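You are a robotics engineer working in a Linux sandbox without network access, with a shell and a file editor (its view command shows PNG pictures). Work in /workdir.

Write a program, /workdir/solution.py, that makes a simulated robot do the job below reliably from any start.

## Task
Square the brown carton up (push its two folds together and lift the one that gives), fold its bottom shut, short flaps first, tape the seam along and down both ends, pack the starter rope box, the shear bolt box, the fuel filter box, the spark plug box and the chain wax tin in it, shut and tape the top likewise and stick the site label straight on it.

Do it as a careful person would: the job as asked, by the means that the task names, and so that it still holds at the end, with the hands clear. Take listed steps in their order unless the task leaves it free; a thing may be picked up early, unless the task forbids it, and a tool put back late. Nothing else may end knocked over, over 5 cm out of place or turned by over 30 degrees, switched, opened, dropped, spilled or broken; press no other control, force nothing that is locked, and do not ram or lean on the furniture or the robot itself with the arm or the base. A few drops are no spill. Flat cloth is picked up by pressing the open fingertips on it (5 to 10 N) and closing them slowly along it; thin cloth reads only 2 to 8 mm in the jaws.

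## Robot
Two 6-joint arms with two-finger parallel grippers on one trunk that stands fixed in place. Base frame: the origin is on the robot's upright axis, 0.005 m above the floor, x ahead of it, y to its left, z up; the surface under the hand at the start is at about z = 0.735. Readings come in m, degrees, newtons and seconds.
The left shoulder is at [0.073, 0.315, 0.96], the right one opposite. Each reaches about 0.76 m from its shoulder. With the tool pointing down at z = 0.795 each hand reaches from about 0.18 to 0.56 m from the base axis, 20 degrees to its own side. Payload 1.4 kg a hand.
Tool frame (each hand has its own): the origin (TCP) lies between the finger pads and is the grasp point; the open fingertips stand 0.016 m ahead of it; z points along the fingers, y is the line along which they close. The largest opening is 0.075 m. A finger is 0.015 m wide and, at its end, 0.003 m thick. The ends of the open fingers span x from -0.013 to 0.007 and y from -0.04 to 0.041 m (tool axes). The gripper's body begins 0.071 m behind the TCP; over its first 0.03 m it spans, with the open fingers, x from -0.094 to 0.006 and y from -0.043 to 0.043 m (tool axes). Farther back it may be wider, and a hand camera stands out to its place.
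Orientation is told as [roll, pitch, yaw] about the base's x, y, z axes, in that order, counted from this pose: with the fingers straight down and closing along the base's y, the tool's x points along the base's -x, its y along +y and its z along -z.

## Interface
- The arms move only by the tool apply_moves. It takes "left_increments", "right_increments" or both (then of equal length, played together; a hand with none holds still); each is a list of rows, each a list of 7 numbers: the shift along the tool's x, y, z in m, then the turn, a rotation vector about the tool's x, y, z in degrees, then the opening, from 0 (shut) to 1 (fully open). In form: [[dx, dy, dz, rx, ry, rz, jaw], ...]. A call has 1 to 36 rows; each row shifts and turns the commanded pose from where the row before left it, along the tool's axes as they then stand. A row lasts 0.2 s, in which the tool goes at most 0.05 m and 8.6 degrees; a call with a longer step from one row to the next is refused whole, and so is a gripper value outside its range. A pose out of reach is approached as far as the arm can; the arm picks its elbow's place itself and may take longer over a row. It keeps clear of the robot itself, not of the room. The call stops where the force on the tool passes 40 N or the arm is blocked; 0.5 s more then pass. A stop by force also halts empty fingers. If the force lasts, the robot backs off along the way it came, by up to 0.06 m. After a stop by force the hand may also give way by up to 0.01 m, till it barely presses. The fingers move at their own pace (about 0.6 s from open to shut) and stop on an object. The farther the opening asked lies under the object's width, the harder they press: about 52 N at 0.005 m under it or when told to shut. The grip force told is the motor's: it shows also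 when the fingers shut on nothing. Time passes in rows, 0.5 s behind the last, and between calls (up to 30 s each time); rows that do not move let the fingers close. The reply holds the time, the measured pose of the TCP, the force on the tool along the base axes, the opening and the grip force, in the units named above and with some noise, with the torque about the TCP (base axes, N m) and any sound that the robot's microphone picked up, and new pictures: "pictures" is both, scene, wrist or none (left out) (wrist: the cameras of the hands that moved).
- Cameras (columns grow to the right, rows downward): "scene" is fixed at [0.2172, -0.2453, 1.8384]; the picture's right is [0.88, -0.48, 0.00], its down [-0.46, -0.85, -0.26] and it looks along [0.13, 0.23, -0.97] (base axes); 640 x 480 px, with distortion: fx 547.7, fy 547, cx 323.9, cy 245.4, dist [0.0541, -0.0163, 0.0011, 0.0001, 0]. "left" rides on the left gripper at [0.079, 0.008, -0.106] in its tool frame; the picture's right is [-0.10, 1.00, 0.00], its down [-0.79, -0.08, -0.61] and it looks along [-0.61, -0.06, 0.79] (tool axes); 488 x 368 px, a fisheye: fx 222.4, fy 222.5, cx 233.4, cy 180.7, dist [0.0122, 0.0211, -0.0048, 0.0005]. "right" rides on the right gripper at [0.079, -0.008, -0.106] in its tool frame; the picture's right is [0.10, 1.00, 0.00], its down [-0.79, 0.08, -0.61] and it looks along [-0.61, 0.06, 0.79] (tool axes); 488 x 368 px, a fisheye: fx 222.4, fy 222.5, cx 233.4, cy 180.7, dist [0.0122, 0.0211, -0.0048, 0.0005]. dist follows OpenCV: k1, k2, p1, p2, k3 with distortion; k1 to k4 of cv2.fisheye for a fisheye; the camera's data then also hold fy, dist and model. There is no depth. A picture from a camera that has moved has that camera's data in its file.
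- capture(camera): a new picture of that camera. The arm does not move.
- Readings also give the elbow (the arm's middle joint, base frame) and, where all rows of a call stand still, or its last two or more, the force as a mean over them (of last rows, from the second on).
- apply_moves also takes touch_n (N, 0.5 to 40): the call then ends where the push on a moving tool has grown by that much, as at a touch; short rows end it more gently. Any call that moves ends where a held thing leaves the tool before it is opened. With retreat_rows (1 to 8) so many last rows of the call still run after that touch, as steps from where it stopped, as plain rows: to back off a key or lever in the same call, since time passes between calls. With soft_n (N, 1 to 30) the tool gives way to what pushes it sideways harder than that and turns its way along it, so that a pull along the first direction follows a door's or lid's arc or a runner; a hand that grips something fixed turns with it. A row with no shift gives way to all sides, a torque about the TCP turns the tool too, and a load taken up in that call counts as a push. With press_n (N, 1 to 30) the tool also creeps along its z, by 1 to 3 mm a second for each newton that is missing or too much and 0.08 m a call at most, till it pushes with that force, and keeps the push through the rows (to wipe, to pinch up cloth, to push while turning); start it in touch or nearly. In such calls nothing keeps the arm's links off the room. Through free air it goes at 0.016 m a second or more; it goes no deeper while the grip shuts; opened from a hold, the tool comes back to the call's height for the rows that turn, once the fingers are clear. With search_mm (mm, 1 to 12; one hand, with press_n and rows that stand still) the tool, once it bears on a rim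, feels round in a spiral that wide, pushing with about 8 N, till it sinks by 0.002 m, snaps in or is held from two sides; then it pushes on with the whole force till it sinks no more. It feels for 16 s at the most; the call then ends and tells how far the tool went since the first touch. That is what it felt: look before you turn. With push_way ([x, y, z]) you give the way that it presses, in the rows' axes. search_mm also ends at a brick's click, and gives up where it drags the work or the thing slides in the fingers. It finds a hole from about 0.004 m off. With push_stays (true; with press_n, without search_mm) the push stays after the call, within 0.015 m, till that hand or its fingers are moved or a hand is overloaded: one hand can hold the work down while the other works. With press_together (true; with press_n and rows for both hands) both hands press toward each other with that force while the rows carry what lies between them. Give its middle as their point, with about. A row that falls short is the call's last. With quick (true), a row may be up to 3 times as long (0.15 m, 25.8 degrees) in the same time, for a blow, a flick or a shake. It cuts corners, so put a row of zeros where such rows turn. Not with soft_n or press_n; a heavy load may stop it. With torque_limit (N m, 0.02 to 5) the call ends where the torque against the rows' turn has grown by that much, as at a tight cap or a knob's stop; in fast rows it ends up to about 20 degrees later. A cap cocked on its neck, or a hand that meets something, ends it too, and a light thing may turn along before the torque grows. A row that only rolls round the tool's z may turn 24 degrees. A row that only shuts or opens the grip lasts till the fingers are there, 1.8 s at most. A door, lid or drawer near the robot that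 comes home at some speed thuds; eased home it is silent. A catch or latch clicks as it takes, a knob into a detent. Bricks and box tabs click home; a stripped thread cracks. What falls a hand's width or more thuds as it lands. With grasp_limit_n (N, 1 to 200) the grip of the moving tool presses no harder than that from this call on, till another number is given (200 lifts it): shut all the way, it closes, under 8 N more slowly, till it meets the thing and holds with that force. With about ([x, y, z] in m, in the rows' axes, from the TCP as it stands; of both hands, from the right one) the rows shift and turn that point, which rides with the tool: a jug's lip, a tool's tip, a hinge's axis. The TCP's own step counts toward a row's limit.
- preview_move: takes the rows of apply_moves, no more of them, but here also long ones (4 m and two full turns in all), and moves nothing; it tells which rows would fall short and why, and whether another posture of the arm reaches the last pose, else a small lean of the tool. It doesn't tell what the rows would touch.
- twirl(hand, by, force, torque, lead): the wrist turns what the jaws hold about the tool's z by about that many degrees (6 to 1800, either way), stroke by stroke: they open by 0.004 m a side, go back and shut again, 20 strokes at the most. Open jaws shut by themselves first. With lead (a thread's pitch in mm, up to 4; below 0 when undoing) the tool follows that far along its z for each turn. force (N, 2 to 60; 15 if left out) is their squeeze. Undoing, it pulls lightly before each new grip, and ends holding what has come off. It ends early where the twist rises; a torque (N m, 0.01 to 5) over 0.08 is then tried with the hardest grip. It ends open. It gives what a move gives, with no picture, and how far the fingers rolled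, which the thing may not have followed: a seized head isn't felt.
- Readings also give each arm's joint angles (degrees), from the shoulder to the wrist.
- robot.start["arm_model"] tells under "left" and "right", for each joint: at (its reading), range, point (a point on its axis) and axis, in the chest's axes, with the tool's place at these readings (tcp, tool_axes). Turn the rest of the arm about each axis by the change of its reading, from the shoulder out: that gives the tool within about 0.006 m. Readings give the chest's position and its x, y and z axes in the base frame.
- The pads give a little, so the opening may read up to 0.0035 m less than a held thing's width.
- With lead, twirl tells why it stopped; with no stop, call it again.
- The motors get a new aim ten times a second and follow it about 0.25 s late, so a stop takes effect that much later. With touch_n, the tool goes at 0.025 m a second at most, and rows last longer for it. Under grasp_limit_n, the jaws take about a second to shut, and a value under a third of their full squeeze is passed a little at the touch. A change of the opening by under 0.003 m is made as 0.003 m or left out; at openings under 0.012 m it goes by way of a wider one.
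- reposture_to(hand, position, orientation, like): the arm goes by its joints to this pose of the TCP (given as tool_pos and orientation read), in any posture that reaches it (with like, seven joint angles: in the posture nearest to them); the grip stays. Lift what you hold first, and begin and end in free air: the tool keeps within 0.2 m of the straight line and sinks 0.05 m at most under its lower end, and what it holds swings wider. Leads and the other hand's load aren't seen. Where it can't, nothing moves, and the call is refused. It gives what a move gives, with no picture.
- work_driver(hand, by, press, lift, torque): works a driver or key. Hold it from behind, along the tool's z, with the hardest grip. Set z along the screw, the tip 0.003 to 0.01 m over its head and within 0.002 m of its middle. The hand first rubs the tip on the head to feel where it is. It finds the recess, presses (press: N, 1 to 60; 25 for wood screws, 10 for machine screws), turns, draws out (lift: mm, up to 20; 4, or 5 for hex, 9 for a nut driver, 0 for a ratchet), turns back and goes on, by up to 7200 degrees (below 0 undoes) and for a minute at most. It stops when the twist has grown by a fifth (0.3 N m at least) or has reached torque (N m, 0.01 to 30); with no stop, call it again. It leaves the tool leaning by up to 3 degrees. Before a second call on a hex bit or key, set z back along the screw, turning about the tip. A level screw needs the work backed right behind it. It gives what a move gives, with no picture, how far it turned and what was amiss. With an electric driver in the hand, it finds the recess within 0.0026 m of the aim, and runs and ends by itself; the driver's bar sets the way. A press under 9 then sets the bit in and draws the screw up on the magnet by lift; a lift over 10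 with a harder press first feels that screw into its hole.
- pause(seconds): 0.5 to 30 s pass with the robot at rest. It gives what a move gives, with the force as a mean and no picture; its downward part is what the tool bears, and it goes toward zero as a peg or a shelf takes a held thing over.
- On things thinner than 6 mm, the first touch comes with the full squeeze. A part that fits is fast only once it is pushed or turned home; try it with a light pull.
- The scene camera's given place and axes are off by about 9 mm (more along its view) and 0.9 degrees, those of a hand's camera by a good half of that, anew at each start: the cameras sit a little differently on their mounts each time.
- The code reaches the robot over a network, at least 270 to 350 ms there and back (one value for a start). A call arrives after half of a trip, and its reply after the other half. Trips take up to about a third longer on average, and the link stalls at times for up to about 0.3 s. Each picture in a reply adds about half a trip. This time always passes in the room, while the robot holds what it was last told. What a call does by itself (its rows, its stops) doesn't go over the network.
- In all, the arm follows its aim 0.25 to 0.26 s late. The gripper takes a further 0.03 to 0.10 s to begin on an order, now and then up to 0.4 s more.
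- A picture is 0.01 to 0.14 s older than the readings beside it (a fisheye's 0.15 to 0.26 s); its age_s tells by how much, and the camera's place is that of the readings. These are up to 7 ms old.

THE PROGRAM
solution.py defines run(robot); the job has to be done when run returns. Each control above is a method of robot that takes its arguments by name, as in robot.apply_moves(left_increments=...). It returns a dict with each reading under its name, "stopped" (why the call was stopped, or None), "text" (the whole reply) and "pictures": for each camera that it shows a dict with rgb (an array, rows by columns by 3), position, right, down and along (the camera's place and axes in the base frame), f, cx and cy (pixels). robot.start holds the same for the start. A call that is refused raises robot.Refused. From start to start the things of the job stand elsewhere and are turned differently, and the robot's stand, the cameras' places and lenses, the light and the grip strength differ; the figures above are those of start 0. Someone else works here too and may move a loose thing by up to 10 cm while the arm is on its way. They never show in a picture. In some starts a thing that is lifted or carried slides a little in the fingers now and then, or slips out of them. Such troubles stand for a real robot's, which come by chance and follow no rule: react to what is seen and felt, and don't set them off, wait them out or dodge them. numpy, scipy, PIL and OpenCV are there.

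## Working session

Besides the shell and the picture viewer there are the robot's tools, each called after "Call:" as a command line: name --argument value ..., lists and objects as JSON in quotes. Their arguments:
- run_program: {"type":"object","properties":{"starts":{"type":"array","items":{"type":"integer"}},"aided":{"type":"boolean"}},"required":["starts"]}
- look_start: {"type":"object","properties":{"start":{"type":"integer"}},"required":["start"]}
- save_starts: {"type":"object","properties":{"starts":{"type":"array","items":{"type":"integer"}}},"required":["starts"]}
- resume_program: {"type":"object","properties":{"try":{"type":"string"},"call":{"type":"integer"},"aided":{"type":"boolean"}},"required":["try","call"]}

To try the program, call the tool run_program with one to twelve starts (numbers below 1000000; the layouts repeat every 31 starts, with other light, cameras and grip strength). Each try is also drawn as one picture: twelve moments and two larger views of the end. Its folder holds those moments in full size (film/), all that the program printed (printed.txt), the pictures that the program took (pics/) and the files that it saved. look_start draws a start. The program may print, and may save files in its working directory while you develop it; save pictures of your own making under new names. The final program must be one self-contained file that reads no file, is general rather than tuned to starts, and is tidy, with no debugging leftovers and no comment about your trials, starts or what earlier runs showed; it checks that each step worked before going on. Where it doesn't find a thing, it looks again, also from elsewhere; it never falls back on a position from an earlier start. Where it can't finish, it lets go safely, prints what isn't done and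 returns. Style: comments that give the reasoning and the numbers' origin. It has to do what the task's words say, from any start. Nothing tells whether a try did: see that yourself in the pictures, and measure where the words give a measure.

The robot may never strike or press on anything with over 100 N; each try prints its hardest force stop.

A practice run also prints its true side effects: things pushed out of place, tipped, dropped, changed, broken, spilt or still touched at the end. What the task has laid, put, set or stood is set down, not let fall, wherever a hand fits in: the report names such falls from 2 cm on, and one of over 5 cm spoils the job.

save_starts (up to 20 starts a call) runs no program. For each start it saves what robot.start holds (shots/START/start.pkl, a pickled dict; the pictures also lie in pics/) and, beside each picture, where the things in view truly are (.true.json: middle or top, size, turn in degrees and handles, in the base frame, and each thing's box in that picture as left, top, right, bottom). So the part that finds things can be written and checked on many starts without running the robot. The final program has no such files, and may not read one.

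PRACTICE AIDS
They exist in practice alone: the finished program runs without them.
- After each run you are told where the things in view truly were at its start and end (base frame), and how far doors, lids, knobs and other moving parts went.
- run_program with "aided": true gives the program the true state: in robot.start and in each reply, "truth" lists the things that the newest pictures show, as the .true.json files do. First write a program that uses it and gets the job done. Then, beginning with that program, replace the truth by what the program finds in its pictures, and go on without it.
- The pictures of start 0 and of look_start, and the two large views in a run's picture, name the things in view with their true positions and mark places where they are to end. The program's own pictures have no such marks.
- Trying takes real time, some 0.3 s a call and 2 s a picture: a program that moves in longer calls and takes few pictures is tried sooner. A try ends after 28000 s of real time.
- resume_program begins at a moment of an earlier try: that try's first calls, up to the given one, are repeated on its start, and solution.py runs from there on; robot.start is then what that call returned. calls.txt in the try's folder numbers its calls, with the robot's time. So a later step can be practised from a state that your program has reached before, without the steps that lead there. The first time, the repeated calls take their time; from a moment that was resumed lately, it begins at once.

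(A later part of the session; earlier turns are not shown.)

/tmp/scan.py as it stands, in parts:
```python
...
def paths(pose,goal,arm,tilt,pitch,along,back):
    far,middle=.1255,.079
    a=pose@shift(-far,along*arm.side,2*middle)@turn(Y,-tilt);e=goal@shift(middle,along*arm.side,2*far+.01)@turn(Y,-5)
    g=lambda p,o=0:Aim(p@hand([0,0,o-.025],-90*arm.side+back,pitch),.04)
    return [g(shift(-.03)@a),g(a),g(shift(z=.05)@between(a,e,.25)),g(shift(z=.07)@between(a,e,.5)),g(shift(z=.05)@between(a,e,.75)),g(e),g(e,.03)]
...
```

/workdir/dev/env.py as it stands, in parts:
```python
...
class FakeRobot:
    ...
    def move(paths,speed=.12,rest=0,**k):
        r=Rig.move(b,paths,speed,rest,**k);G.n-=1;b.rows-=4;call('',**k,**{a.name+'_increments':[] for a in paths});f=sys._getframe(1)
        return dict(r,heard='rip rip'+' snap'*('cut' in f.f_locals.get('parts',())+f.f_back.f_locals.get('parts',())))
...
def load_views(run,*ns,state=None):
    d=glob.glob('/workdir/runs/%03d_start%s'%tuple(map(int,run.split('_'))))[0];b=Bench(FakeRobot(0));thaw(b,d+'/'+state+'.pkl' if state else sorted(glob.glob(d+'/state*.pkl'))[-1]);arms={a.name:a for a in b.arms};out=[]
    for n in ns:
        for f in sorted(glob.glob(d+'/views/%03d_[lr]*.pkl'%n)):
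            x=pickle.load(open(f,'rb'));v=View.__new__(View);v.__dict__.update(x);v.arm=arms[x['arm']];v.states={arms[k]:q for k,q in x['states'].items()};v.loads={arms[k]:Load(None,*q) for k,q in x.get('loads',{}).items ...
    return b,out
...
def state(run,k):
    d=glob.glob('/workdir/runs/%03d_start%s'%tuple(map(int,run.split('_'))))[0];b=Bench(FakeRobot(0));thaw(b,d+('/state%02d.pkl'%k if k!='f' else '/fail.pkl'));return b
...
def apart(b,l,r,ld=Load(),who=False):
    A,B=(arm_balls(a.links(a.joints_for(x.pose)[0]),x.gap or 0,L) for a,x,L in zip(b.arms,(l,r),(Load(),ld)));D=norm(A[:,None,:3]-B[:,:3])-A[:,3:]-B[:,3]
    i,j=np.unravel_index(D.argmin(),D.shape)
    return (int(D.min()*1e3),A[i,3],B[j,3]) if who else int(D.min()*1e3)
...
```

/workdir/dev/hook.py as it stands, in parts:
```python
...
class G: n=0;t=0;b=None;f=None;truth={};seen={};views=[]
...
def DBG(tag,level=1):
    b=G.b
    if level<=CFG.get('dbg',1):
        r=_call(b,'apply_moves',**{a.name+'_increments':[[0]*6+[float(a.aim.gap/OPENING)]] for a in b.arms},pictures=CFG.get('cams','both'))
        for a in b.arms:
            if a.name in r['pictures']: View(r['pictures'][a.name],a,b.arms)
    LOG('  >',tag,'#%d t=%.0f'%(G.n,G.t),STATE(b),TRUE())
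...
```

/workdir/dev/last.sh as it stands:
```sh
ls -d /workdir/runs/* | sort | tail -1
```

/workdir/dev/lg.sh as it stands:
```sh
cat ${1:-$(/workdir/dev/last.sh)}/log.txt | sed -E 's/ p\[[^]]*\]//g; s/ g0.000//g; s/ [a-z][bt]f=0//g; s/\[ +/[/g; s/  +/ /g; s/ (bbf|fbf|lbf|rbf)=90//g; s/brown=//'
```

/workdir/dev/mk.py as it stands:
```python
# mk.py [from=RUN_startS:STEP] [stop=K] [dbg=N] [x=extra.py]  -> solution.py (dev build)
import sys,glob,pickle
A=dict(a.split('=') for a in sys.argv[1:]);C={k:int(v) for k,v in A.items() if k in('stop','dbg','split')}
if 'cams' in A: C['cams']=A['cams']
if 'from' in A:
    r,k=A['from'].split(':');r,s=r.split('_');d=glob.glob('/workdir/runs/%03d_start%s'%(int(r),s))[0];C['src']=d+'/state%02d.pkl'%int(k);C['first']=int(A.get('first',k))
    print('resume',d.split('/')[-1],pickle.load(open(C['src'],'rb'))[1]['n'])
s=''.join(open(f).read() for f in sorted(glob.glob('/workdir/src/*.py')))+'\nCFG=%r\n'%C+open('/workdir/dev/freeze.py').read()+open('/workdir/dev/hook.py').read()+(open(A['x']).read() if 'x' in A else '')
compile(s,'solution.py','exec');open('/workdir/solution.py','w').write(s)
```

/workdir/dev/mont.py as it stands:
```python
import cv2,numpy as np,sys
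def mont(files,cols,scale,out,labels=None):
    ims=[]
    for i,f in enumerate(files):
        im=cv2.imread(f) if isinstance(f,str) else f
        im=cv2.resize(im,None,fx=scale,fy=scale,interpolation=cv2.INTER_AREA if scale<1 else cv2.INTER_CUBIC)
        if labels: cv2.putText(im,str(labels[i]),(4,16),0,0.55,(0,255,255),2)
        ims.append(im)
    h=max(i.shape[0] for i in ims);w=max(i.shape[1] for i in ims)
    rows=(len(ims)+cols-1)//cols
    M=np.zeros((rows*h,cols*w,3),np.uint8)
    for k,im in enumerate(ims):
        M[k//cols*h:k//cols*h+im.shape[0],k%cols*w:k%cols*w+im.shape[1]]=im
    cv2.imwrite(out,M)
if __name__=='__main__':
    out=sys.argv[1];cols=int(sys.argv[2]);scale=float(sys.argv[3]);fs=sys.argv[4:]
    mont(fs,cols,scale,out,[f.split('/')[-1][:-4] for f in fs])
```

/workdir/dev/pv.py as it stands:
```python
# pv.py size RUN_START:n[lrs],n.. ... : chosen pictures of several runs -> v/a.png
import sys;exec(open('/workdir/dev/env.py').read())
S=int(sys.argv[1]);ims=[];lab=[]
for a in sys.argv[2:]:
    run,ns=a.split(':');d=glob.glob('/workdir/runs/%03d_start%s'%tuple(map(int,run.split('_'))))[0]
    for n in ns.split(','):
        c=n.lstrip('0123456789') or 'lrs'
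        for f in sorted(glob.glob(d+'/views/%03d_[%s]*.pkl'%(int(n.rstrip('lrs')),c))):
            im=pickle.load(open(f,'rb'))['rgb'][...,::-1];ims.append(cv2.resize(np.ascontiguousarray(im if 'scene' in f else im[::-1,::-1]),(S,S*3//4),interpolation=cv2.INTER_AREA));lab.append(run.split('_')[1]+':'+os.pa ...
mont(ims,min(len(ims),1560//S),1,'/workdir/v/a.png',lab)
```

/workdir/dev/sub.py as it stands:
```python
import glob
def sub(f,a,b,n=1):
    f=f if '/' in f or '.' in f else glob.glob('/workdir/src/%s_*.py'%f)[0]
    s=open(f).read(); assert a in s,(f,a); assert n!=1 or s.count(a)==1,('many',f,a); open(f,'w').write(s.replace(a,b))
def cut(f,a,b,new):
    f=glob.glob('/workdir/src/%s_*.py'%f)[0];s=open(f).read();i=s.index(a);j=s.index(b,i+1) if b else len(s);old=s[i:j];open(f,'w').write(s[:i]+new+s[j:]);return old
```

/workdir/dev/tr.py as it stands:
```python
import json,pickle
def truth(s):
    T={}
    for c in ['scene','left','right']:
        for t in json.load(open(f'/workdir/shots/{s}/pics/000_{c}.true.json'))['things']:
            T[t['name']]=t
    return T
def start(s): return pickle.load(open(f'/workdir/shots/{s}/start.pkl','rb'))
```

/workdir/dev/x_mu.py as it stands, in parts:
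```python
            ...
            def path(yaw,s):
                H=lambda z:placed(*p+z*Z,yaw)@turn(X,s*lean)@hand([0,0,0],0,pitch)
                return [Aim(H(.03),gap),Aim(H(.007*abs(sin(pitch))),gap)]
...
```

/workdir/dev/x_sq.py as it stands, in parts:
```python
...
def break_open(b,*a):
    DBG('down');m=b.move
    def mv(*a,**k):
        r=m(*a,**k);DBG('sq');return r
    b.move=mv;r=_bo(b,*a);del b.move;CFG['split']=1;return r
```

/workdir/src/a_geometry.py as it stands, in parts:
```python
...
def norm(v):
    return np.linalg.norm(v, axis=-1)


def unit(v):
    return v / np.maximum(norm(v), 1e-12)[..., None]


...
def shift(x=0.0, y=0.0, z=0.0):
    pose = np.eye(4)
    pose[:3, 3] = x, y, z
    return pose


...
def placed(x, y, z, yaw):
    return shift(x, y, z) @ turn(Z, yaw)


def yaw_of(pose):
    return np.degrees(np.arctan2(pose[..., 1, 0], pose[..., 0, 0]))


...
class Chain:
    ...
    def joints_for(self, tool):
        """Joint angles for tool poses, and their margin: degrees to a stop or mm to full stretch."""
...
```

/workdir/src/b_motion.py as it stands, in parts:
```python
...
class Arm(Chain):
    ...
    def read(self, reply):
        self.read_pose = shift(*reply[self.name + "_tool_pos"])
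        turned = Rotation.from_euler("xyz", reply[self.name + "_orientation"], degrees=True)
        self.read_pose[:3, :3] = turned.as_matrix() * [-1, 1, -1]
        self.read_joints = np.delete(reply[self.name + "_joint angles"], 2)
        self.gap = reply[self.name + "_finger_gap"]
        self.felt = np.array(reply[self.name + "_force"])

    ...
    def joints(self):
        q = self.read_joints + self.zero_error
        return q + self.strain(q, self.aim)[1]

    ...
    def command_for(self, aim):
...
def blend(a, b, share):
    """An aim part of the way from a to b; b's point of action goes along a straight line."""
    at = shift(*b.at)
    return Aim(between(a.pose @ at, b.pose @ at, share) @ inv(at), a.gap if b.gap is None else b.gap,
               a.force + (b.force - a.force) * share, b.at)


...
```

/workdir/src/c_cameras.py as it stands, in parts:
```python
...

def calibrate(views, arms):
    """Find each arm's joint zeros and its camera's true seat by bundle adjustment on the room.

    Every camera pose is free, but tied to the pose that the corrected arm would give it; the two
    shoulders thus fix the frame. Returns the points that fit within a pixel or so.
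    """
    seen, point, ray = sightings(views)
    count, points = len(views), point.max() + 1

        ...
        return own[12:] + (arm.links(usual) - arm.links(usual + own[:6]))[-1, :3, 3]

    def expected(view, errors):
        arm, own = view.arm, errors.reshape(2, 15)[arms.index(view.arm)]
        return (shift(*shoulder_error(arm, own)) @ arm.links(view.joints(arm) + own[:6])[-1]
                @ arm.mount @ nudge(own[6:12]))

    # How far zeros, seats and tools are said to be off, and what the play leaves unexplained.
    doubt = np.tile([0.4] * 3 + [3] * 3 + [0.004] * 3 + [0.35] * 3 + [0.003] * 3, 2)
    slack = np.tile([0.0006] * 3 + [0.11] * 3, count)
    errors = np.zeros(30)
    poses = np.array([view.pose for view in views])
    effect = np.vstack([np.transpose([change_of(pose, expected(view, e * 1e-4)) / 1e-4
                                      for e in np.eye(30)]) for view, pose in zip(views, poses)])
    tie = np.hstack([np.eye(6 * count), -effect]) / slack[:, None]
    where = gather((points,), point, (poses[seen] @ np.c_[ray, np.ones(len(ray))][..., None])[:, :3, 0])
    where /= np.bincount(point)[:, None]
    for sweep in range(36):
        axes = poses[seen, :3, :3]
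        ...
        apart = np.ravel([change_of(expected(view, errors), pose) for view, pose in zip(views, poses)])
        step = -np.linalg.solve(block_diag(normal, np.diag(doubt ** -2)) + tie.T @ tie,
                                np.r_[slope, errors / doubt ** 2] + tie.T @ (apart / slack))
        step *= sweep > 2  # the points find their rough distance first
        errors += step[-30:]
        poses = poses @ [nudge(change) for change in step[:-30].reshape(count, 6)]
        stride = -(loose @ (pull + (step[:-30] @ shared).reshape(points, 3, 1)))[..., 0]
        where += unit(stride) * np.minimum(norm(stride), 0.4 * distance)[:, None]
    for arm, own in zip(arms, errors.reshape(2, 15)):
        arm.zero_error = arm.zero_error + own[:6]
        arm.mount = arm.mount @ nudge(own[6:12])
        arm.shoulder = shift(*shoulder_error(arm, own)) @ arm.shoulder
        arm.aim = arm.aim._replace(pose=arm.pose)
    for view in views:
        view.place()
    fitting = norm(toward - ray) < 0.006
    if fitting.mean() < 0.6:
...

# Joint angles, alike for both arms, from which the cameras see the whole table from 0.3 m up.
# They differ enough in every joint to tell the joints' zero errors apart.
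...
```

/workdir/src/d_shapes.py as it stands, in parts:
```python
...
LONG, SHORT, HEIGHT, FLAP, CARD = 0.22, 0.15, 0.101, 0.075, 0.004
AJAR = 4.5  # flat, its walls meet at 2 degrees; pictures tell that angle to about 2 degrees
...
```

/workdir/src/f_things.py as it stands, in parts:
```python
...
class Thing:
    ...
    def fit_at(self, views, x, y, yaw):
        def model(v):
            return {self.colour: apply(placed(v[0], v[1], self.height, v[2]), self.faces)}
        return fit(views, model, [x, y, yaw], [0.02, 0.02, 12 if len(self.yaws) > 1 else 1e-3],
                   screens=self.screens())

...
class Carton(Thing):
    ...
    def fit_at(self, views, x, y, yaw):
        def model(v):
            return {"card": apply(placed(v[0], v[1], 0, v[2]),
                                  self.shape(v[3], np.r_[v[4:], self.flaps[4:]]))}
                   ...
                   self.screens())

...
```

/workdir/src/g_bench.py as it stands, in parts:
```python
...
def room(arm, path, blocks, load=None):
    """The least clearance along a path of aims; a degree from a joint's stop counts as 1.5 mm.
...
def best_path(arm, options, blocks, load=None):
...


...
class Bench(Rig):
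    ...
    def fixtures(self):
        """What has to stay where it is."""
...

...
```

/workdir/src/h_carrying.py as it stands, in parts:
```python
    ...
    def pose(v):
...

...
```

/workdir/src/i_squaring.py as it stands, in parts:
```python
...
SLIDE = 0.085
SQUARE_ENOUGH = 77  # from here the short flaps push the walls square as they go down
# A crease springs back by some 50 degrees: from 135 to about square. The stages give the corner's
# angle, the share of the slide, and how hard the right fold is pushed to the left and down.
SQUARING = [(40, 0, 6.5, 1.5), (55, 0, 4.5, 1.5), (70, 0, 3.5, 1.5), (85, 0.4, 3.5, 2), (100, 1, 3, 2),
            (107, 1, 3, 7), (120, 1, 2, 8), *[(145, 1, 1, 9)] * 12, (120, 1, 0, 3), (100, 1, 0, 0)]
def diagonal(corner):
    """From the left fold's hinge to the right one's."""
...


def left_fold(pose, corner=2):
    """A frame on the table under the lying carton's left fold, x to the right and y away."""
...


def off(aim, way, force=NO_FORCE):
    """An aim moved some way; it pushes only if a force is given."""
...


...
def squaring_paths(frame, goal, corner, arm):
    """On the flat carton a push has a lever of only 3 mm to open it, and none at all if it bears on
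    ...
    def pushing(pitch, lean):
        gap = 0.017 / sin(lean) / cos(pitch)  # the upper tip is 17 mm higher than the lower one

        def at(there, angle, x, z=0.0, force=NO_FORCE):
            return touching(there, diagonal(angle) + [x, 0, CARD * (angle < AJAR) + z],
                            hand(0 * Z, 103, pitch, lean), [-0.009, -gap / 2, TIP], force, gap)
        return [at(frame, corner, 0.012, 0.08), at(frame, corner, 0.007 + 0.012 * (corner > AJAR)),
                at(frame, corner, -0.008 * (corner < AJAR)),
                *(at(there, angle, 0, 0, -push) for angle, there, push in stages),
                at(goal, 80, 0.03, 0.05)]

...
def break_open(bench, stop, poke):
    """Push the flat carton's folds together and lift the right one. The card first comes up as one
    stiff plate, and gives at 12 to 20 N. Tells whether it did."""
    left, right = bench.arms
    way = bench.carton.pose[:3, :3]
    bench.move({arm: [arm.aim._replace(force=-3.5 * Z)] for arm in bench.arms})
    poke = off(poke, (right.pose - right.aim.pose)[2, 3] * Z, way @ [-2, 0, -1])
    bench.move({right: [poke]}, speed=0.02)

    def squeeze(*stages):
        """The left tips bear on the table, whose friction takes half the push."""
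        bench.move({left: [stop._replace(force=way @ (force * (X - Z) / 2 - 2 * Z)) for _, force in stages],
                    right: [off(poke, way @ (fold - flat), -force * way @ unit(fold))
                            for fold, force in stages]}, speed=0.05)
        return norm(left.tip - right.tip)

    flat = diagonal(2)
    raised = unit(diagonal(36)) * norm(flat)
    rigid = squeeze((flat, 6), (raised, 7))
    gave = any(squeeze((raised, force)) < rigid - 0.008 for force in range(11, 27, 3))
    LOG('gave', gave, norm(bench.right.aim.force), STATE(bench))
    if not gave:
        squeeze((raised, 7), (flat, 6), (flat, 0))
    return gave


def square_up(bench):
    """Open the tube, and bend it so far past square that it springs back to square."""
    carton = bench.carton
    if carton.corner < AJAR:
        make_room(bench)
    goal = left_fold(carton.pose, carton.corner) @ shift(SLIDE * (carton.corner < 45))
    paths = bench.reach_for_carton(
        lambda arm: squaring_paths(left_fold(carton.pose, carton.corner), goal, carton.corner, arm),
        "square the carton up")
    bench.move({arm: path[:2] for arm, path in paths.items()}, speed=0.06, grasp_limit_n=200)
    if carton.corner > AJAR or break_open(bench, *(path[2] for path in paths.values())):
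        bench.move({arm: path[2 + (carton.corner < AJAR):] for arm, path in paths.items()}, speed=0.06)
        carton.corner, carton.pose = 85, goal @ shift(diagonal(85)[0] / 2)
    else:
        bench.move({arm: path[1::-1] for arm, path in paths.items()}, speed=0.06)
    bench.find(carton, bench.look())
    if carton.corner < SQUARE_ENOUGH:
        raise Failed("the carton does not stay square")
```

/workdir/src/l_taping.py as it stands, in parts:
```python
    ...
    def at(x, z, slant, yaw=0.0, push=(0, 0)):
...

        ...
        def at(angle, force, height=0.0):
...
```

View /workdir/v/a.png

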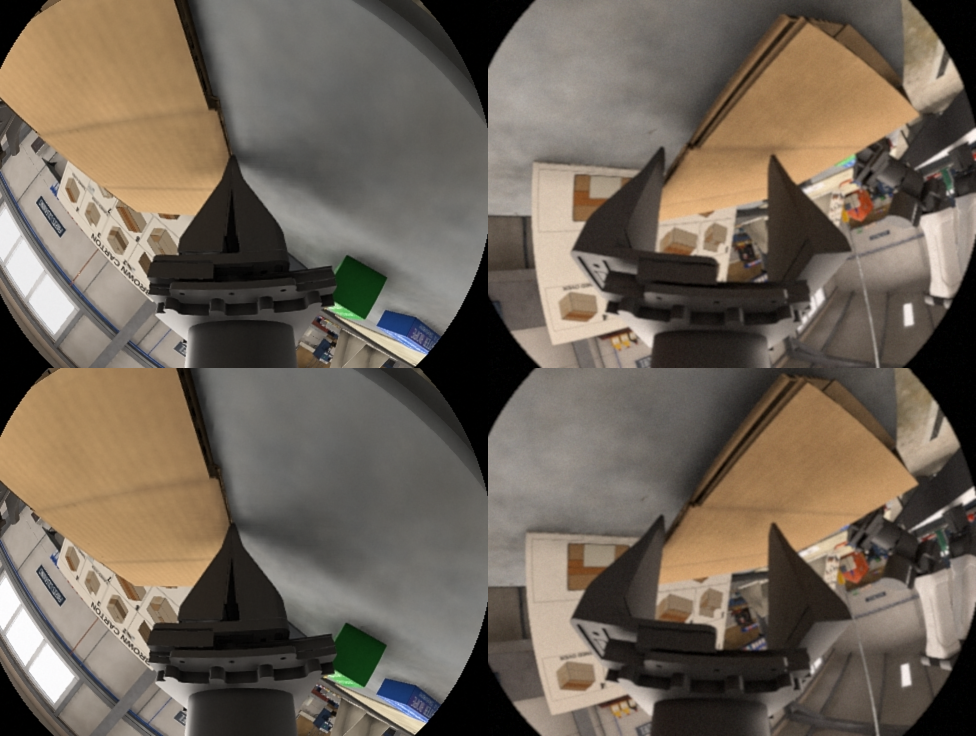

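```bash
cd /workdir && cat > dev/x_sq2.py <<'E'
def extra(b):
    c=b.carton;c.pose=placed(.47,-.056,0,-57);G.n=39
    f=left_fold(c.pose);P={a:best_path(a,squaring_paths(f,f@shift(SLIDE),2,a),b.fixtures()) for a in b.arms};way=c.pose[:3,:3]
    flat=diagonal(2);raised=unit(diagonal(36))*norm(flat);L,R=b.arms
    for F in (11,14):
        L.aim=P[L][2]._replace(force=way@(F*(X-Z)/2-2*Z));R.aim=off(P[R][2],way@(raised-flat)-.002*Z,-F*way@unit(raised))
        for a in b.arms: a.command=a.command_for(a.aim)
    DBG('start')
    for k in (3,4,5):
        A={a:a.aim for a in b.arms}
        for s in (.5,1): b.move({a:[blend(A[a],P[a][k],s)] for a in b.arms},speed=.06);DBG('%d %.1f'%(k,s))
E
python3 dev/mk.py from=111_17:1 stop=1 dbg=1 x=dev/x_sq2.py
```

```text
resume 111_start17 18
```

Call:
resume_program --try "111_start17" --call 39 --aided true

```text
start 17: the program ran to its end; ended at 133 s after 13 calls; force stops 0; side effects: none; picture: runs/116_start17/film.png
truly, at the start (base frame, m): brown carton middle [0.386, 0.044, 0.746], turned -58.0 degrees; starter rope box middle [0.351, 0.402, 0.756], turned 107.0 degrees; brown carton inside top [0.348, 0.02, 0.823], turned -58.0 degrees; shear bolt box middle [0.248, 0.402, 0.759], turned 173.0 degrees; fuel filter box middle [0.374, 0.268, 0.763], turned -139.0 degrees; spark plug box middle [0.559, 0.404, 0.757], turned 85.0 degrees; chain wax tin middle [0.591, -0.493, 0.762], turned -145.0 degrees; site label middle [0.516, 0.252, 0.819], turned -85.0 degrees; brown carton left bottom flap middle [0.295, 0.028, 0.752], turned to 0.0 degrees (shut 90.0, open 0.0); brown carton front bottom flap middle [0.311, -0.003, 0.746], turned to 0.0 degrees (shut 90.0, open 0.0); brown carton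 left wall middle [0.367, 0.074, 0.752], turned to 2.0 degrees (shut 90.0, open 0.0); brown carton back bottom flap middle [0.391, -0.13, 0.755], turned to 0.0 degrees (shut 90.0, open 0.0); brown carton left top flap middle [0.439, 0.119, 0.752], turned to 0.0 degrees (shut 90.0, open 0.0); brown carton back wall middle [0.466, -0.082, 0.755], turned to 178.0 degrees (shut 90.0, open 0.0); brown carton right bottom flap middle [0.413, -0.157, 0.748], turned to -0.0 degrees (shut 90.0, open 0.0); brown carton front top flap middle [0.461, 0.092, 0.746], turned to 0.0 degrees (shut 90.0, open 0.0)
truly, at the end (base frame, m): brown carton middle [0.431, 0.016, 0.746], turned -57.0 degrees; starter rope box middle [0.351, 0.402, 0.756], turned 107.0 degrees; brown carton inside top [0.394, -0.008, 0.823], turned -57.0 degrees; shear bolt box middle [0.248, 0.402, 0.759], turned 173.0 degrees; fuel filter box middle [0.374, 0.268, 0.763], turned -139.0 degrees; chain wax tin middle [0.591, -0.493, 0.762], turned -145.0 degrees; site label middle [0.516, 0.252, 0.819], turned -85.0 degrees; brown carton left wall middle [0.412, 0.046, 0.759], turned to 7.3 degrees (shut 90.0, open 0.0); brown carton left top flap middle [0.483, 0.092, 0.759], turned to -0.0 degrees (shut 90.0, open 0.0); brown carton left bottom flap middle [0.341, 0.0, 0.759], turned to 0.0 degrees (shut 90.0, open 0.0); brown carton back wall middle [0.512, -0.109, 0.769], turned to 172.7 degrees (shut 90.0, open 0.0); brown carton right wall middle [0.532, -0.139, 0.755], turned to 7.3 degrees (shut 90.0, open 0.0); brown carton back bottom flap middle [0.437, -0.157, 0.769], turned to 0.0 degrees (shut 90.0, open 0.0); brown carton front bottom flap middle [0.357, -0.032, 0.746], turned to 0.0 degrees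 (shut 90.0, open 0.0); brown carton right bottom flap middle [0.46, -0.185, 0.755], turned to -0.2 degrees (shut 90.0, open 0.0); brown carton back top flap middle [0.587, -0.061, 0.769], turned to 0.0 degrees (shut 90.0, open 0.0)
truly, parts that move: brown carton left bottom flap turns from 90 (shut) to 0 (open) degrees: 0 at the start, 0 to 0 on the way, 0 at the end; brown carton front bottom flap turns from 90 (shut) to 0 (open) degrees: 0 at the start, 0 to 0.1 on the way, 0 at the end; brown carton left wall turns from 90 (shut) to 0 (open) degrees: 2 at the start, 2 to 37.7 on the way, 7.3 at the end; brown carton back bottom flap turns from 90 (shut) to 0 (open) degrees: 0 at the start, 0 to 0 on the way, 0 at the end; brown carton left top flap turns from 90 (shut) to 0 (open) degrees: 0 at the start, 0 to 0 on the way, -0 at the end; brown carton back wall turns from 90 (shut) to 0 (open) degrees: 178 at the start, 142.3 to 178 on the way, 172.7 at the end; brown carton right bottom flap turns from 90 (shut) to 0 (open) degrees: -0 at the start, -0.2 to -0 on the way, -0.2 at the end; brown carton front top flap turns from 90 (shut) to 0 (open) degrees: 0 at the start, 0 to 0.3 on the way, 0.3 at the end
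```

```bash
cd /workdir && sh dev/lg.sh | cut -c1-170; r=$(ls runs | tail -1 | sed 's/start//'); python3 dev/pv.py 390 $r:42r,44r,46r,48r,50r,48l
```

```text
 > start #40 t=117 |l e[0 2 -1] 1d F[-2 3 4] g0 |r e[-9 6 -7] 2d F[-1 -1 -1] g70 lw=30 [0.43, 0.014] -58
 > 3 0.5 #42 t=120 |l e[0 5 1] 1d F[1 -1 -2] g0 |r e[3 -4 1] 2d F[5 0 0] g69 lw=7 [0.431, 0.016] -57
 > 3 1.0 #44 t=122 |l e[-1 8 0] 2d F[0 0 -1] g0 |r e[20 -18 13] 7d F[3 0 0] g69 lw=7 [0.431, 0.016] -57
 > 4 0.5 #46 t=125 |l e[0 9 1] 2d F[1 0 -2] g0 |r e[26 -22 12] 9d F[3 0 -1] g69 lw=7 [0.431, 0.016] -57
 > 4 1.0 #48 t=127 |l e[0 9 1] 2d F[0 -1 -3] g0 |r e[26 -26 10] 10d F[3 0 1] g69 lw=7 [0.431, 0.016] -57
 > 5 0.5 #50 t=130 |l e[1 10 2] 2d F[0 -1 -1] g0 |r e[28 -28 7] 11d F[3 0 0] g69 lw=7 [0.431, 0.016] -57
 > 5 1.0 #52 t=133 |l e[1 10 2] 2d F[1 0 -2] g0 |r e[30 -30 4] 11d F[3 -1 2] g69 lw=7 [0.431, 0.016] -57
== END #52 t=133
```

View /workdir/v/a.png

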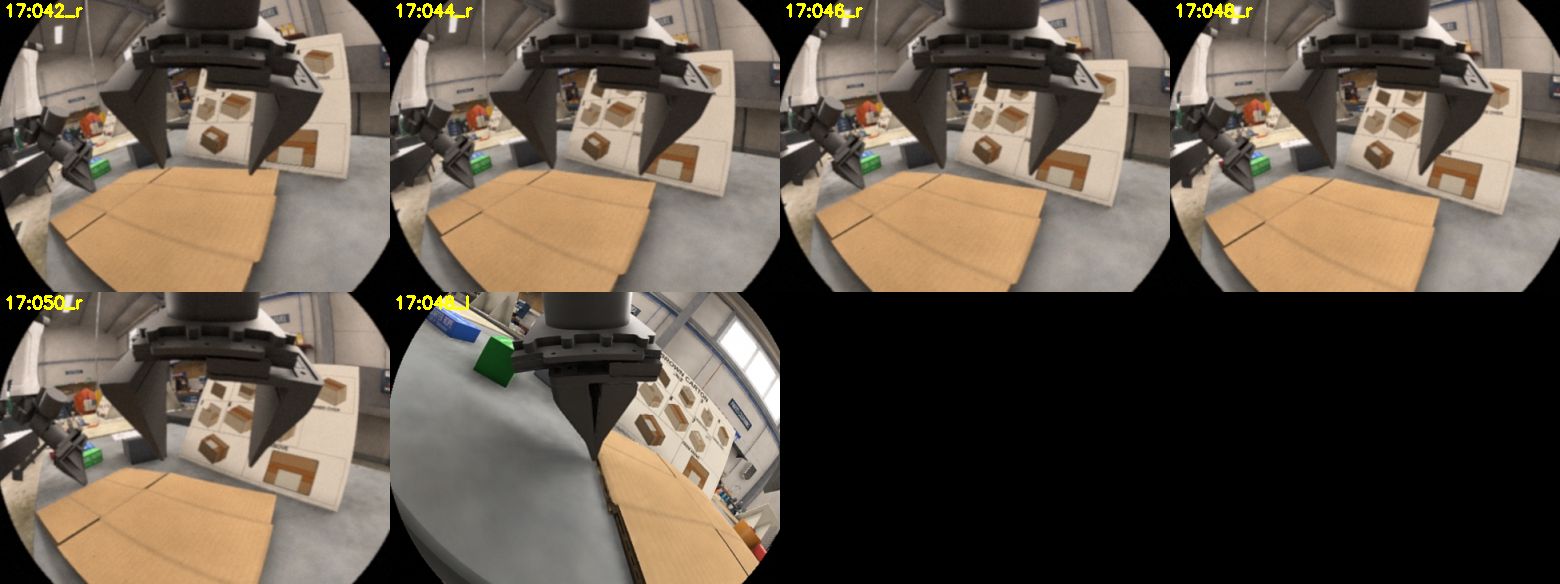

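```bash
cd /workdir && python3 - <<'E'
exec(open('/workdir/dev/sub.py').read())
sub('i',"SQUARING = [(40, 0, 6.5, 1.5), (55, 0, 4.5, 1.5), (70, 0, 3.5, 1.5),","SQUARING = [(42, 0, 10, 2.8), (55, 0, 7, 2.5), (70, 0, 4.5, 2),")
sub('i',"SQUARE_ENOUGH = 77","NEARLY_FLAT = 18  # up to this angle the tube opens only under a hard push\nSQUARE_ENOUGH = 77")
sub('i',"[x, 0, CARD * (angle < AJAR) + z]","[x, 0, CARD * (angle < NEARLY_FLAT) + z]")
sub('i',"""        return [at(frame, corner, 0.012, 0.08), at(frame, corner, 0.007 + 0.012 * (corner > AJAR)),
                at(frame, corner, -0.008 * (corner < AJAR)),
""","""        flat = corner < NEARLY_FLAT
        return [at(frame, corner, 0.012, 0.08), at(frame, 2, 0.007) if flat else at(frame, corner, 0.019),
                at(frame, corner, -0.008 * flat),
""")
sub('i',"bench.move({right: [poke]}, speed=0.02)","bench.move({right: [off(poke, 0.015 * way[:, 0]), poke]}, speed=0.02)")
sub('i',"flat = diagonal(2)","flat = diagonal(bench.carton.corner)")
sub('i',"""    if carton.corner > AJAR or break_open(bench, *(path[2] for path in paths.values())):
        bench.move({arm: path[2 + (carton.corner < AJAR):] for""","""    flat = carton.corner < NEARLY_FLAT
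    if not flat or break_open(bench, *(path[2] for path in paths.values())):
        bench.move({arm: path[2 + flat:] for""")
E
sh dev/lg.sh runs/111_start0 | sed -n '/gave/,/== 2/p' | cut -c1-200; sed -n 44,52p runs/111_start0/calls.txt | tr '\n' ';'; echo; sh dev/lg.sh runs/111_start7 | sed -n '/== 8/,$p' | grep -v 'fit.*carton' | cut -c1-150 | head -30;  sh dev/lg.sh runs/111_start4 | sed -n '/== 6/,$p' | cut -c1-150 | head
```

```text
gave True 14 |l e[-3 0 -1] 0d F[1 8 9] g0 |r e[-15 16 -5] 4d F[0 -10 5] g49
 !! #49 {'stopped': 'stopped in row 14 (left hand): the force on the tool passed its limit at 40 N (the readings are from after the stop); the commanded pose is now the measured one'} |l e[0 -2 0] 2d 
 FAILED #51 a move ended early (stopped in row 14 (left hand): the force on the tool passed its limit at 40 N (the readings are from after the stop); the commanded pose is now the measured one)
 slide [0. 0. 0.]
 fit #55 carton [0.37 -0.037] [-86 27 2 1 3 0] m0.81 955 d[-6 29 3] lw=27 [0.372, 0.029] -86
 fit #57 carton [0.37 -0.037] [-86 28 2 1 3 0] m0.81 989 d[0 0 0] lw=27 [0.372, 0.029] -86
 fit #61 carton [0.377 -0.076] [-90 85 2 1 2 0] m0.98 891 d[1 6 -1] lw=87 [0.384, -0.071] -90
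== 2 stand it on end #61 t=185 cpu=28
44 140.8 s apply_moves;45 142.4 s apply_moves;46 145.5 s apply_moves;47 146.5 s apply_moves;48 147.6 s apply_moves;49 151.2 s apply_moves;50 152.3 s reposture_to;51 153.3 s reposture_to;52 155.2 s apply_moves;
== 8 pack the starter rope box #151 t=515 cpu=49
 spot [0.4 -0.025] -114 0.01131 
 > astride #155 t=530 |l e[0 0 -2] 0d F[2 -1 0] g40 |r e[0 1 0] 0d F[1 -1 2] g39 lw=91 [0.419, -0.015] 1
 > pinched #156 t=534 |l e[0 0 -2] 0d F[3 0 1] g40 |r e[-1 0 -2] 0d F[0 0 1] g2 lw=91 [0.419, -0.016] 1
 spot [0.402 -0.024] -113 0.0108 here
 regrasp starter rope box
 fit #160 starter rope box [0.598 0.326] [149] m0.78 351 d[8 3 1] 
 take starter rope box |l e[-5 0 -5] 1d F[-1 0 1] g53
 down |l e[-2 2 0] 0d F[-1 -1 2] g53
 fit #167 starter rope box [0.524 0.474] [-15] m1.00 349 d[1 1 0] 
 fit #169 starter rope box NO [0.522 0.486] [-16] m0.28 371 d[-2 13 -1] 
 fit #169 starter rope box NO [0.522 0.486] [-16] m0.28 371 d[-2 13 -1] 
 fit #169 starter rope box [0.548 0.48 ] [165] m0.78 364 d[24 6 179] 
 FAILED #169 there is no room to take the starter rope box
 spot [0.402 -0.024] -113 0.0108 here
 regrasp starter rope box
 fit #173 starter rope box [0.537 0.478] [166] m1.00 366 d[-11 -2 1] 
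 take starter rope box |l e[0 -1 0] 0d F[1 0 1] g53
 down |l e[1 0 1] 0d F[0 -1 0] g53
 fit #180 starter rope box [0.521 0.475] [-14] m1.00 361 d[-4 3 0] 
 fit #182 starter rope box [0.537 0.479] [-13] m1.00 365 d[16 4 1] 
 FAILED #182 there is no room to take the starter rope box
 spot [0.402 -0.024] -113 0.0108 here
 regrasp starter rope box
 fit #186 starter rope box [0.533 0.478] [-13] m1.00 367 d[-4 -1 0] 
 take starter rope box |l e[-3 -2 -4] 1d F[-6 -3 0] g52
 down |l e[0 1 0] 0d F[-2 -1 1] g52
 fit #193 starter rope box [0.523 0.475] [-14] m1.00 365 d[-1 2 0] 
 fit #195 starter rope box [0.533 0.479] [-14] m1.00 363 d[9 4 0] 
 FAILED #195 the left hand cannot reach that far
== 6 lay the tape gun down #127 t=467 cpu=76
 !! #128 {'stopped': 'stopped in row 36 (right hand): the held thing left the tool; the commanded pose is now the measured one', 'heard': 'thud'} |l e
 FAILED #129 a move ended early (stopped in row 36 (right hand): the held thing left the tool; the commanded pose is now the measured one)
 fit #135 tape gun NO [0.475 -0.321] [-1] m0.00 809 d[0 0 0] 
 fit #135 tape gun NO [0.403 0.146] [-92] m0.16 86 d[-72 467 -90] 
 fit #137 tape gun NO [0.475 -0.321] [-1] m0.00 777 d[0 0 0] 
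 fit #137 tape gun NO [0.364 -0.447] [-53] m0.22 873 d[-110 -126 -52] 
 fit #153 tape gun NO [0.484 -0.319] [-2] m0.00 2624 d[9 2 0] 
 fit #153 tape gun NO [0.341 -0.122] [-73] m0.07 1786 d[-134 199 -71] 
 FAILED #153 the tape gun is nowhere to be seen
```

```bash
cd /workdir && cat > /tmp/a.py <<'E'
exec(open('/workdir/dev/env.py').read())
b,vs=load_views('111_7',160,167,169,173,180,182,186,195)
for v in vs: print(v.n,v.joints(b.left).round(1),v.pose[:3,3])
print(b.left.zero_error)
b=state('111_0',2);b.carton.corner=2;b.carton.pose=placed(.372,-.04,0,-86);f=left_fold(b.carton.pose)
for c,p in squaring_paths(f,f@shift(SLIDE),2,b.left): print(room(b.left,p,b.fixtures()),b.left.joints_for(np.array([a.pose for a in p[4:8]]))[0].round().tolist())
E
python3 /tmp/a.py; sed -n 167,170p runs/111_start7/calls.txt;sed -n 127,129p runs/111_start4/calls.txt; python3 dev/pv.py 390 111_7:167,169,173 111_4:137
```

```text
160 [ -4.4  50.6  69.3  41.4  76.2 -33.6] [0.49  0.395 0.164]
167 [-23.3  43.2  84.2  34.8  76.5 -35.4] [0.404 0.513 0.157]
169 [-18.1  73.   25.9  83.2  91.1 -32.2] [0.452 0.502 0.21 ]
173 [-20.3  60.1  51.1  60.2  83.3 -34.9] [0.449 0.515 0.184]
180 [-20.6  52.5  65.4  53.3  83.3 -33.7] [0.424 0.506 0.184]
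182 [-18.5  71.6  28.9  82.   91.  -32.1] [0.448 0.504 0.21 ]
186 [-19.3  66.5  39.1  71.3  87.6 -32.3] [0.451 0.508 0.195]
195 [-18.2  73.6  24.9  84.   91.3 -32.1] [0.451 0.503 0.21 ]
[-0.021 -0.033  0.272  5.005 -0.663 -0.474]
0.014839422049561655 [[7.0, 34.0, 146.0, -36.0, 57.0, 27.0], [7.0, 34.0, 146.0, -36.0, 57.0, 27.0], [13.0, 33.0, 145.0, -36.0, 61.0, 33.0], [22.0, 35.0, 141.0, -38.0, 67.0, 41.0]]
0.0014327030938442531 [[5.0, 36.0, 138.0, -21.0, 53.0, 27.0], [5.0, 36.0, 138.0, -21.0, 53.0, 27.0], [11.0, 34.0, 137.0, -23.0, 56.0, 34.0], [20.0, 36.0, 134.0, -26.0, 61.0, 42.0]]
0.005485174116442917 [[9.0, 35.0, 153.0, -52.0, 62.0, 26.0], [9.0, 35.0, 153.0, -52.0, 62.0, 26.0], [16.0, 33.0, 151.0, -51.0, 67.0, 31.0], [26.0, 35.0, 147.0, -50.0, 74.0, 38.0]]
-0.0017888543149763639 [[12.0, 39.0, 158.0, -70.0, 67.0, 24.0], [12.0, 39.0, 158.0, -70.0, 67.0, 24.0], [19.0, 37.0, 157.0, -67.0, 73.0, 28.0], [29.0, 37.0, 151.0, -64.0, 81.0, 34.0]]
167 563.2 s apply_moves
168 568.5 s apply_moves
169 569.4 s apply_moves
170 571.4 s apply_moves
127 467.3 s apply_moves
128 478.1 s apply_moves
129 479.1 s reposture_to
```

View /workdir/v/a.png

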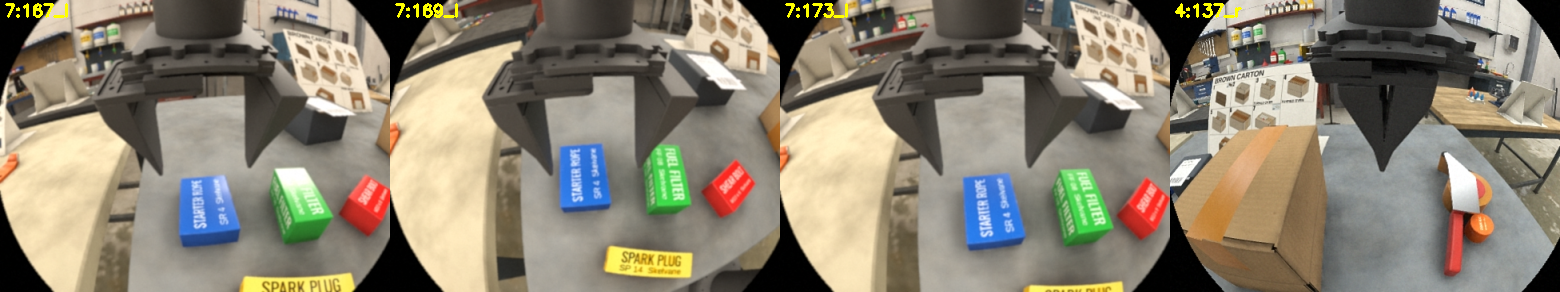

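```bash
cd /workdir && cat > /tmp/a.py <<'E'
exec(open('/workdir/dev/env.py').read())
b,vs=load_views('111_7',160,167,169,173,180,182,186,193,195)
for v in vs:
    o=[]
    for t in b.goods[1:4]:
        f=t.fit_at([v],*t.pose[:2,3],yaw_of(t.pose));o.append('%s %.2f'%(f.values[:2],f.match))
    print(v.n,int(v.joints(b.left)[3]),*o)
E
python3 /tmp/a.py; echo true bolt .437 .295 filter .489 .386 plug .41 .446; grep -h "fit.*box\|fit.*tin" runs/111_start{0,29}/log.txt | cut -c7-90 | head -24
```

```text
160 41 [0.438 0.296] 0.86 [0.488 0.386] 1.00 [0.403 0.445] 0.00
167 34 [0.432 0.295] 1.00 [0.483 0.385] 0.73 [0.404 0.445] 0.79
169 83 [0.43  0.295] 0.18 [0.506 0.39 ] 0.97 [0.404 0.445] 0.03
173 60 [0.445 0.297] 0.96 [0.496 0.388] 1.00 [0.403 0.445] 0.00
180 53 [0.438 0.297] 0.99 [0.489 0.387] 1.00 [0.41  0.447] 0.60
182 82 [0.43  0.295] 0.18 [0.504 0.389] 0.97 [0.414 0.436] 0.58
186 71 [0.43  0.295] 0.34 [0.5   0.388] 1.00 [0.4  0.44] 0.13
193 66 [0.446 0.295] 0.99 [0.497 0.386] 0.96 [0.416 0.448] 0.91
195 84 [0.43  0.295] 0.19 [0.505 0.389] 0.92 [0.411 0.428] 0.22
true bolt .437 .295 filter .489 .386 plug .41 .446
#20 starter rope box  [0.28  0.084] [69] m1.00 366 d[0 0 0] 
#27 starter rope box  [0.287 0.341] [9] m0.96 363 d[1 0 0] 
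#161 starter rope box  [0.286 0.341] [8] m0.96 364 d[-1  0 -1] 
#172 shear bolt box  [0.241 0.435] [28] m1.00 328 d[2 2 0] 
#183 fuel filter box  [0.376 0.436] [24] m1.00 335 d[0 1 0] 
#194 spark plug box  [0.29  0.235] [86] m1.00 337 d[ 1 -1  1] 
#205 chain wax tin  [ 0.363 -0.466] [0] m1.00 306 d[0 0 0] 
#20 fuel filter box  [0.385 0.117] [153] m0.88 332 d[-1  0 -1] 
#27 fuel filter box  [0.341 0.345] [45] m0.92 332 d[1 2 0] 
#131 spark plug box  [0.293 0.123] [81] m1.00 320 d[ 1 -2  0] 
#138 spark plug box  [0.425 0.419] [-16] m0.97 356 d[1 0 1] 
#147 starter rope box  [0.485 0.338] [25] m0.91 364 d[ 1  1 -1] 
#158 shear bolt box  [0.353 0.241] [25] m1.00 332 d[1 0 0] 
#169 fuel filter box  [0.341 0.346] [45] m1.00 330 d[0 0 0] 
#180 spark plug box  [0.425 0.42 ] [-16] m1.00 357 d[-1  1  0] 
#191 chain wax tin  [ 0.217 -0.617] [0] m1.00 293 d[ 1 -1  0] 
```

```bash
cd /workdir && cat > dev/ba.py <<'E'
exec(open('/workdir/dev/env.py').read())
src=open('/workdir/src/c_cameras.py').read();src=src[src.index('def calibrate'):src.index('# Joint angles, alike')]
def ba(run,ns,d123=.4,slack=1):
    b,vs=load_views(run,*range(2,19,2),*ns)
    s=src.replace("    for arm, own in zip(arms, errors.reshape(2, 15)):","    return errors.reshape(2,15),apart.reshape(-1,6),np.bincount(seen,norm(toward-ray)<.006)\n    for arm, own in zip(arms, errors.reshape(2, 15)):").replace("[0.4] * 3 + [3]","[%g] * 3 + [3]"%d123).replace("    errors = np.zeros(30)","    slack[108:]*=%g;errors = np.zeros(30)"%slack)
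    g=dict(globals());exec(s,g);e,ap,n=g['calibrate'](vs,b.arms)
    for a,x in zip(b.arms,e): print(a.zero_error.round(1),'+',x[:6].round(1),(x[12:]*1e3).round())
    for v,x,k in list(zip(vs,ap,n))[18:]: print(v.n,v.arm.name[0],v.joints(v.arm).round(),(v.pose[:3,:3]@x[:3]*1e3).round(),(v.pose[:3,:3]@x[3:]).round(1),int(k))
E
cat > /tmp/a.py <<'E'
exec(open('/workdir/dev/ba.py').read())
ba('111_7',(160,167,169,173,180,186),slack=30)
ba('111_7',(160,167,169,173,180,186),d123=5)
E
python3 /tmp/a.py
```

```text
[-0.  -0.   0.3  5.  -0.7 -0.5] + [ 0.  -0.   0.2 -0.1 -0.   0. ] [-0. -0. -0.]
[-0.1  0.2 -0.6 -2.3 -0.4  0.8] + [-0.   0.  -0.2  0.2  0.  -0. ] [ 0.  0. -0.]
160 l [ -4.  51.  69.  41.  76. -34.] [-5. -4. -1.] [ 0.   0.2 -0.2] 129
167 l [-23.  43.  84.  35.  76. -35.] [-1. -1. -0.] [0. 0. 0.] 308
169 l [-18.  73.  26.  83.  91. -32.] [-18.  -7.  -5.] [-0.3  1.3 -0.5] 290
173 l [-20.  60.  51.  60.  83. -35.] [-10.  -4.  -3.] [-0.1  0.7 -0.4] 413
180 l [-21.  52.  65.  53.  83. -34.] [-5. -3. -1.] [-0.1  0.3 -0.1] 433
186 l [-19.  67.  39.  71.  88. -32.] [-13.  -6.  -4.] [-0.1  1.  -0.5] 347
[-0.  -0.   0.3  5.  -0.7 -0.5] + [ 0.8  1.3 -3.   1.7  0.2 -0.1] [ 5.  4. -2.]
[-0.1  0.2 -0.6 -2.3 -0.4  0.8] + [-0.8  0.3 -0.3 -0.1 -0.1  0.1] [-2. -6. -5.]
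160 l [ -4.  51.  69.  41.  76. -34.] [ 1. -2.  1.] [-0.1 -0.1 -0. ] 130
167 l [-23.  43.  84.  35.  76. -35.] [3. 2. 1.] [-0.  -0.3  0.1] 307
169 l [-18.  73.  26.  83.  91. -32.] [-6. -3. -2.] [-0.2  1.  -0.4] 287
173 l [-20.  60.  51.  60.  83. -35.] [-1. -0. -0.] [-0.1  0.4 -0.3] 408
180 l [-21.  52.  65.  53.  83. -34.] [1. 0. 1.] [-0.  -0.1 -0. ] 434
186 l [-19.  67.  39.  71.  88. -32.] [-3. -1. -1.] [ 0.   0.6 -0.4] 350
```

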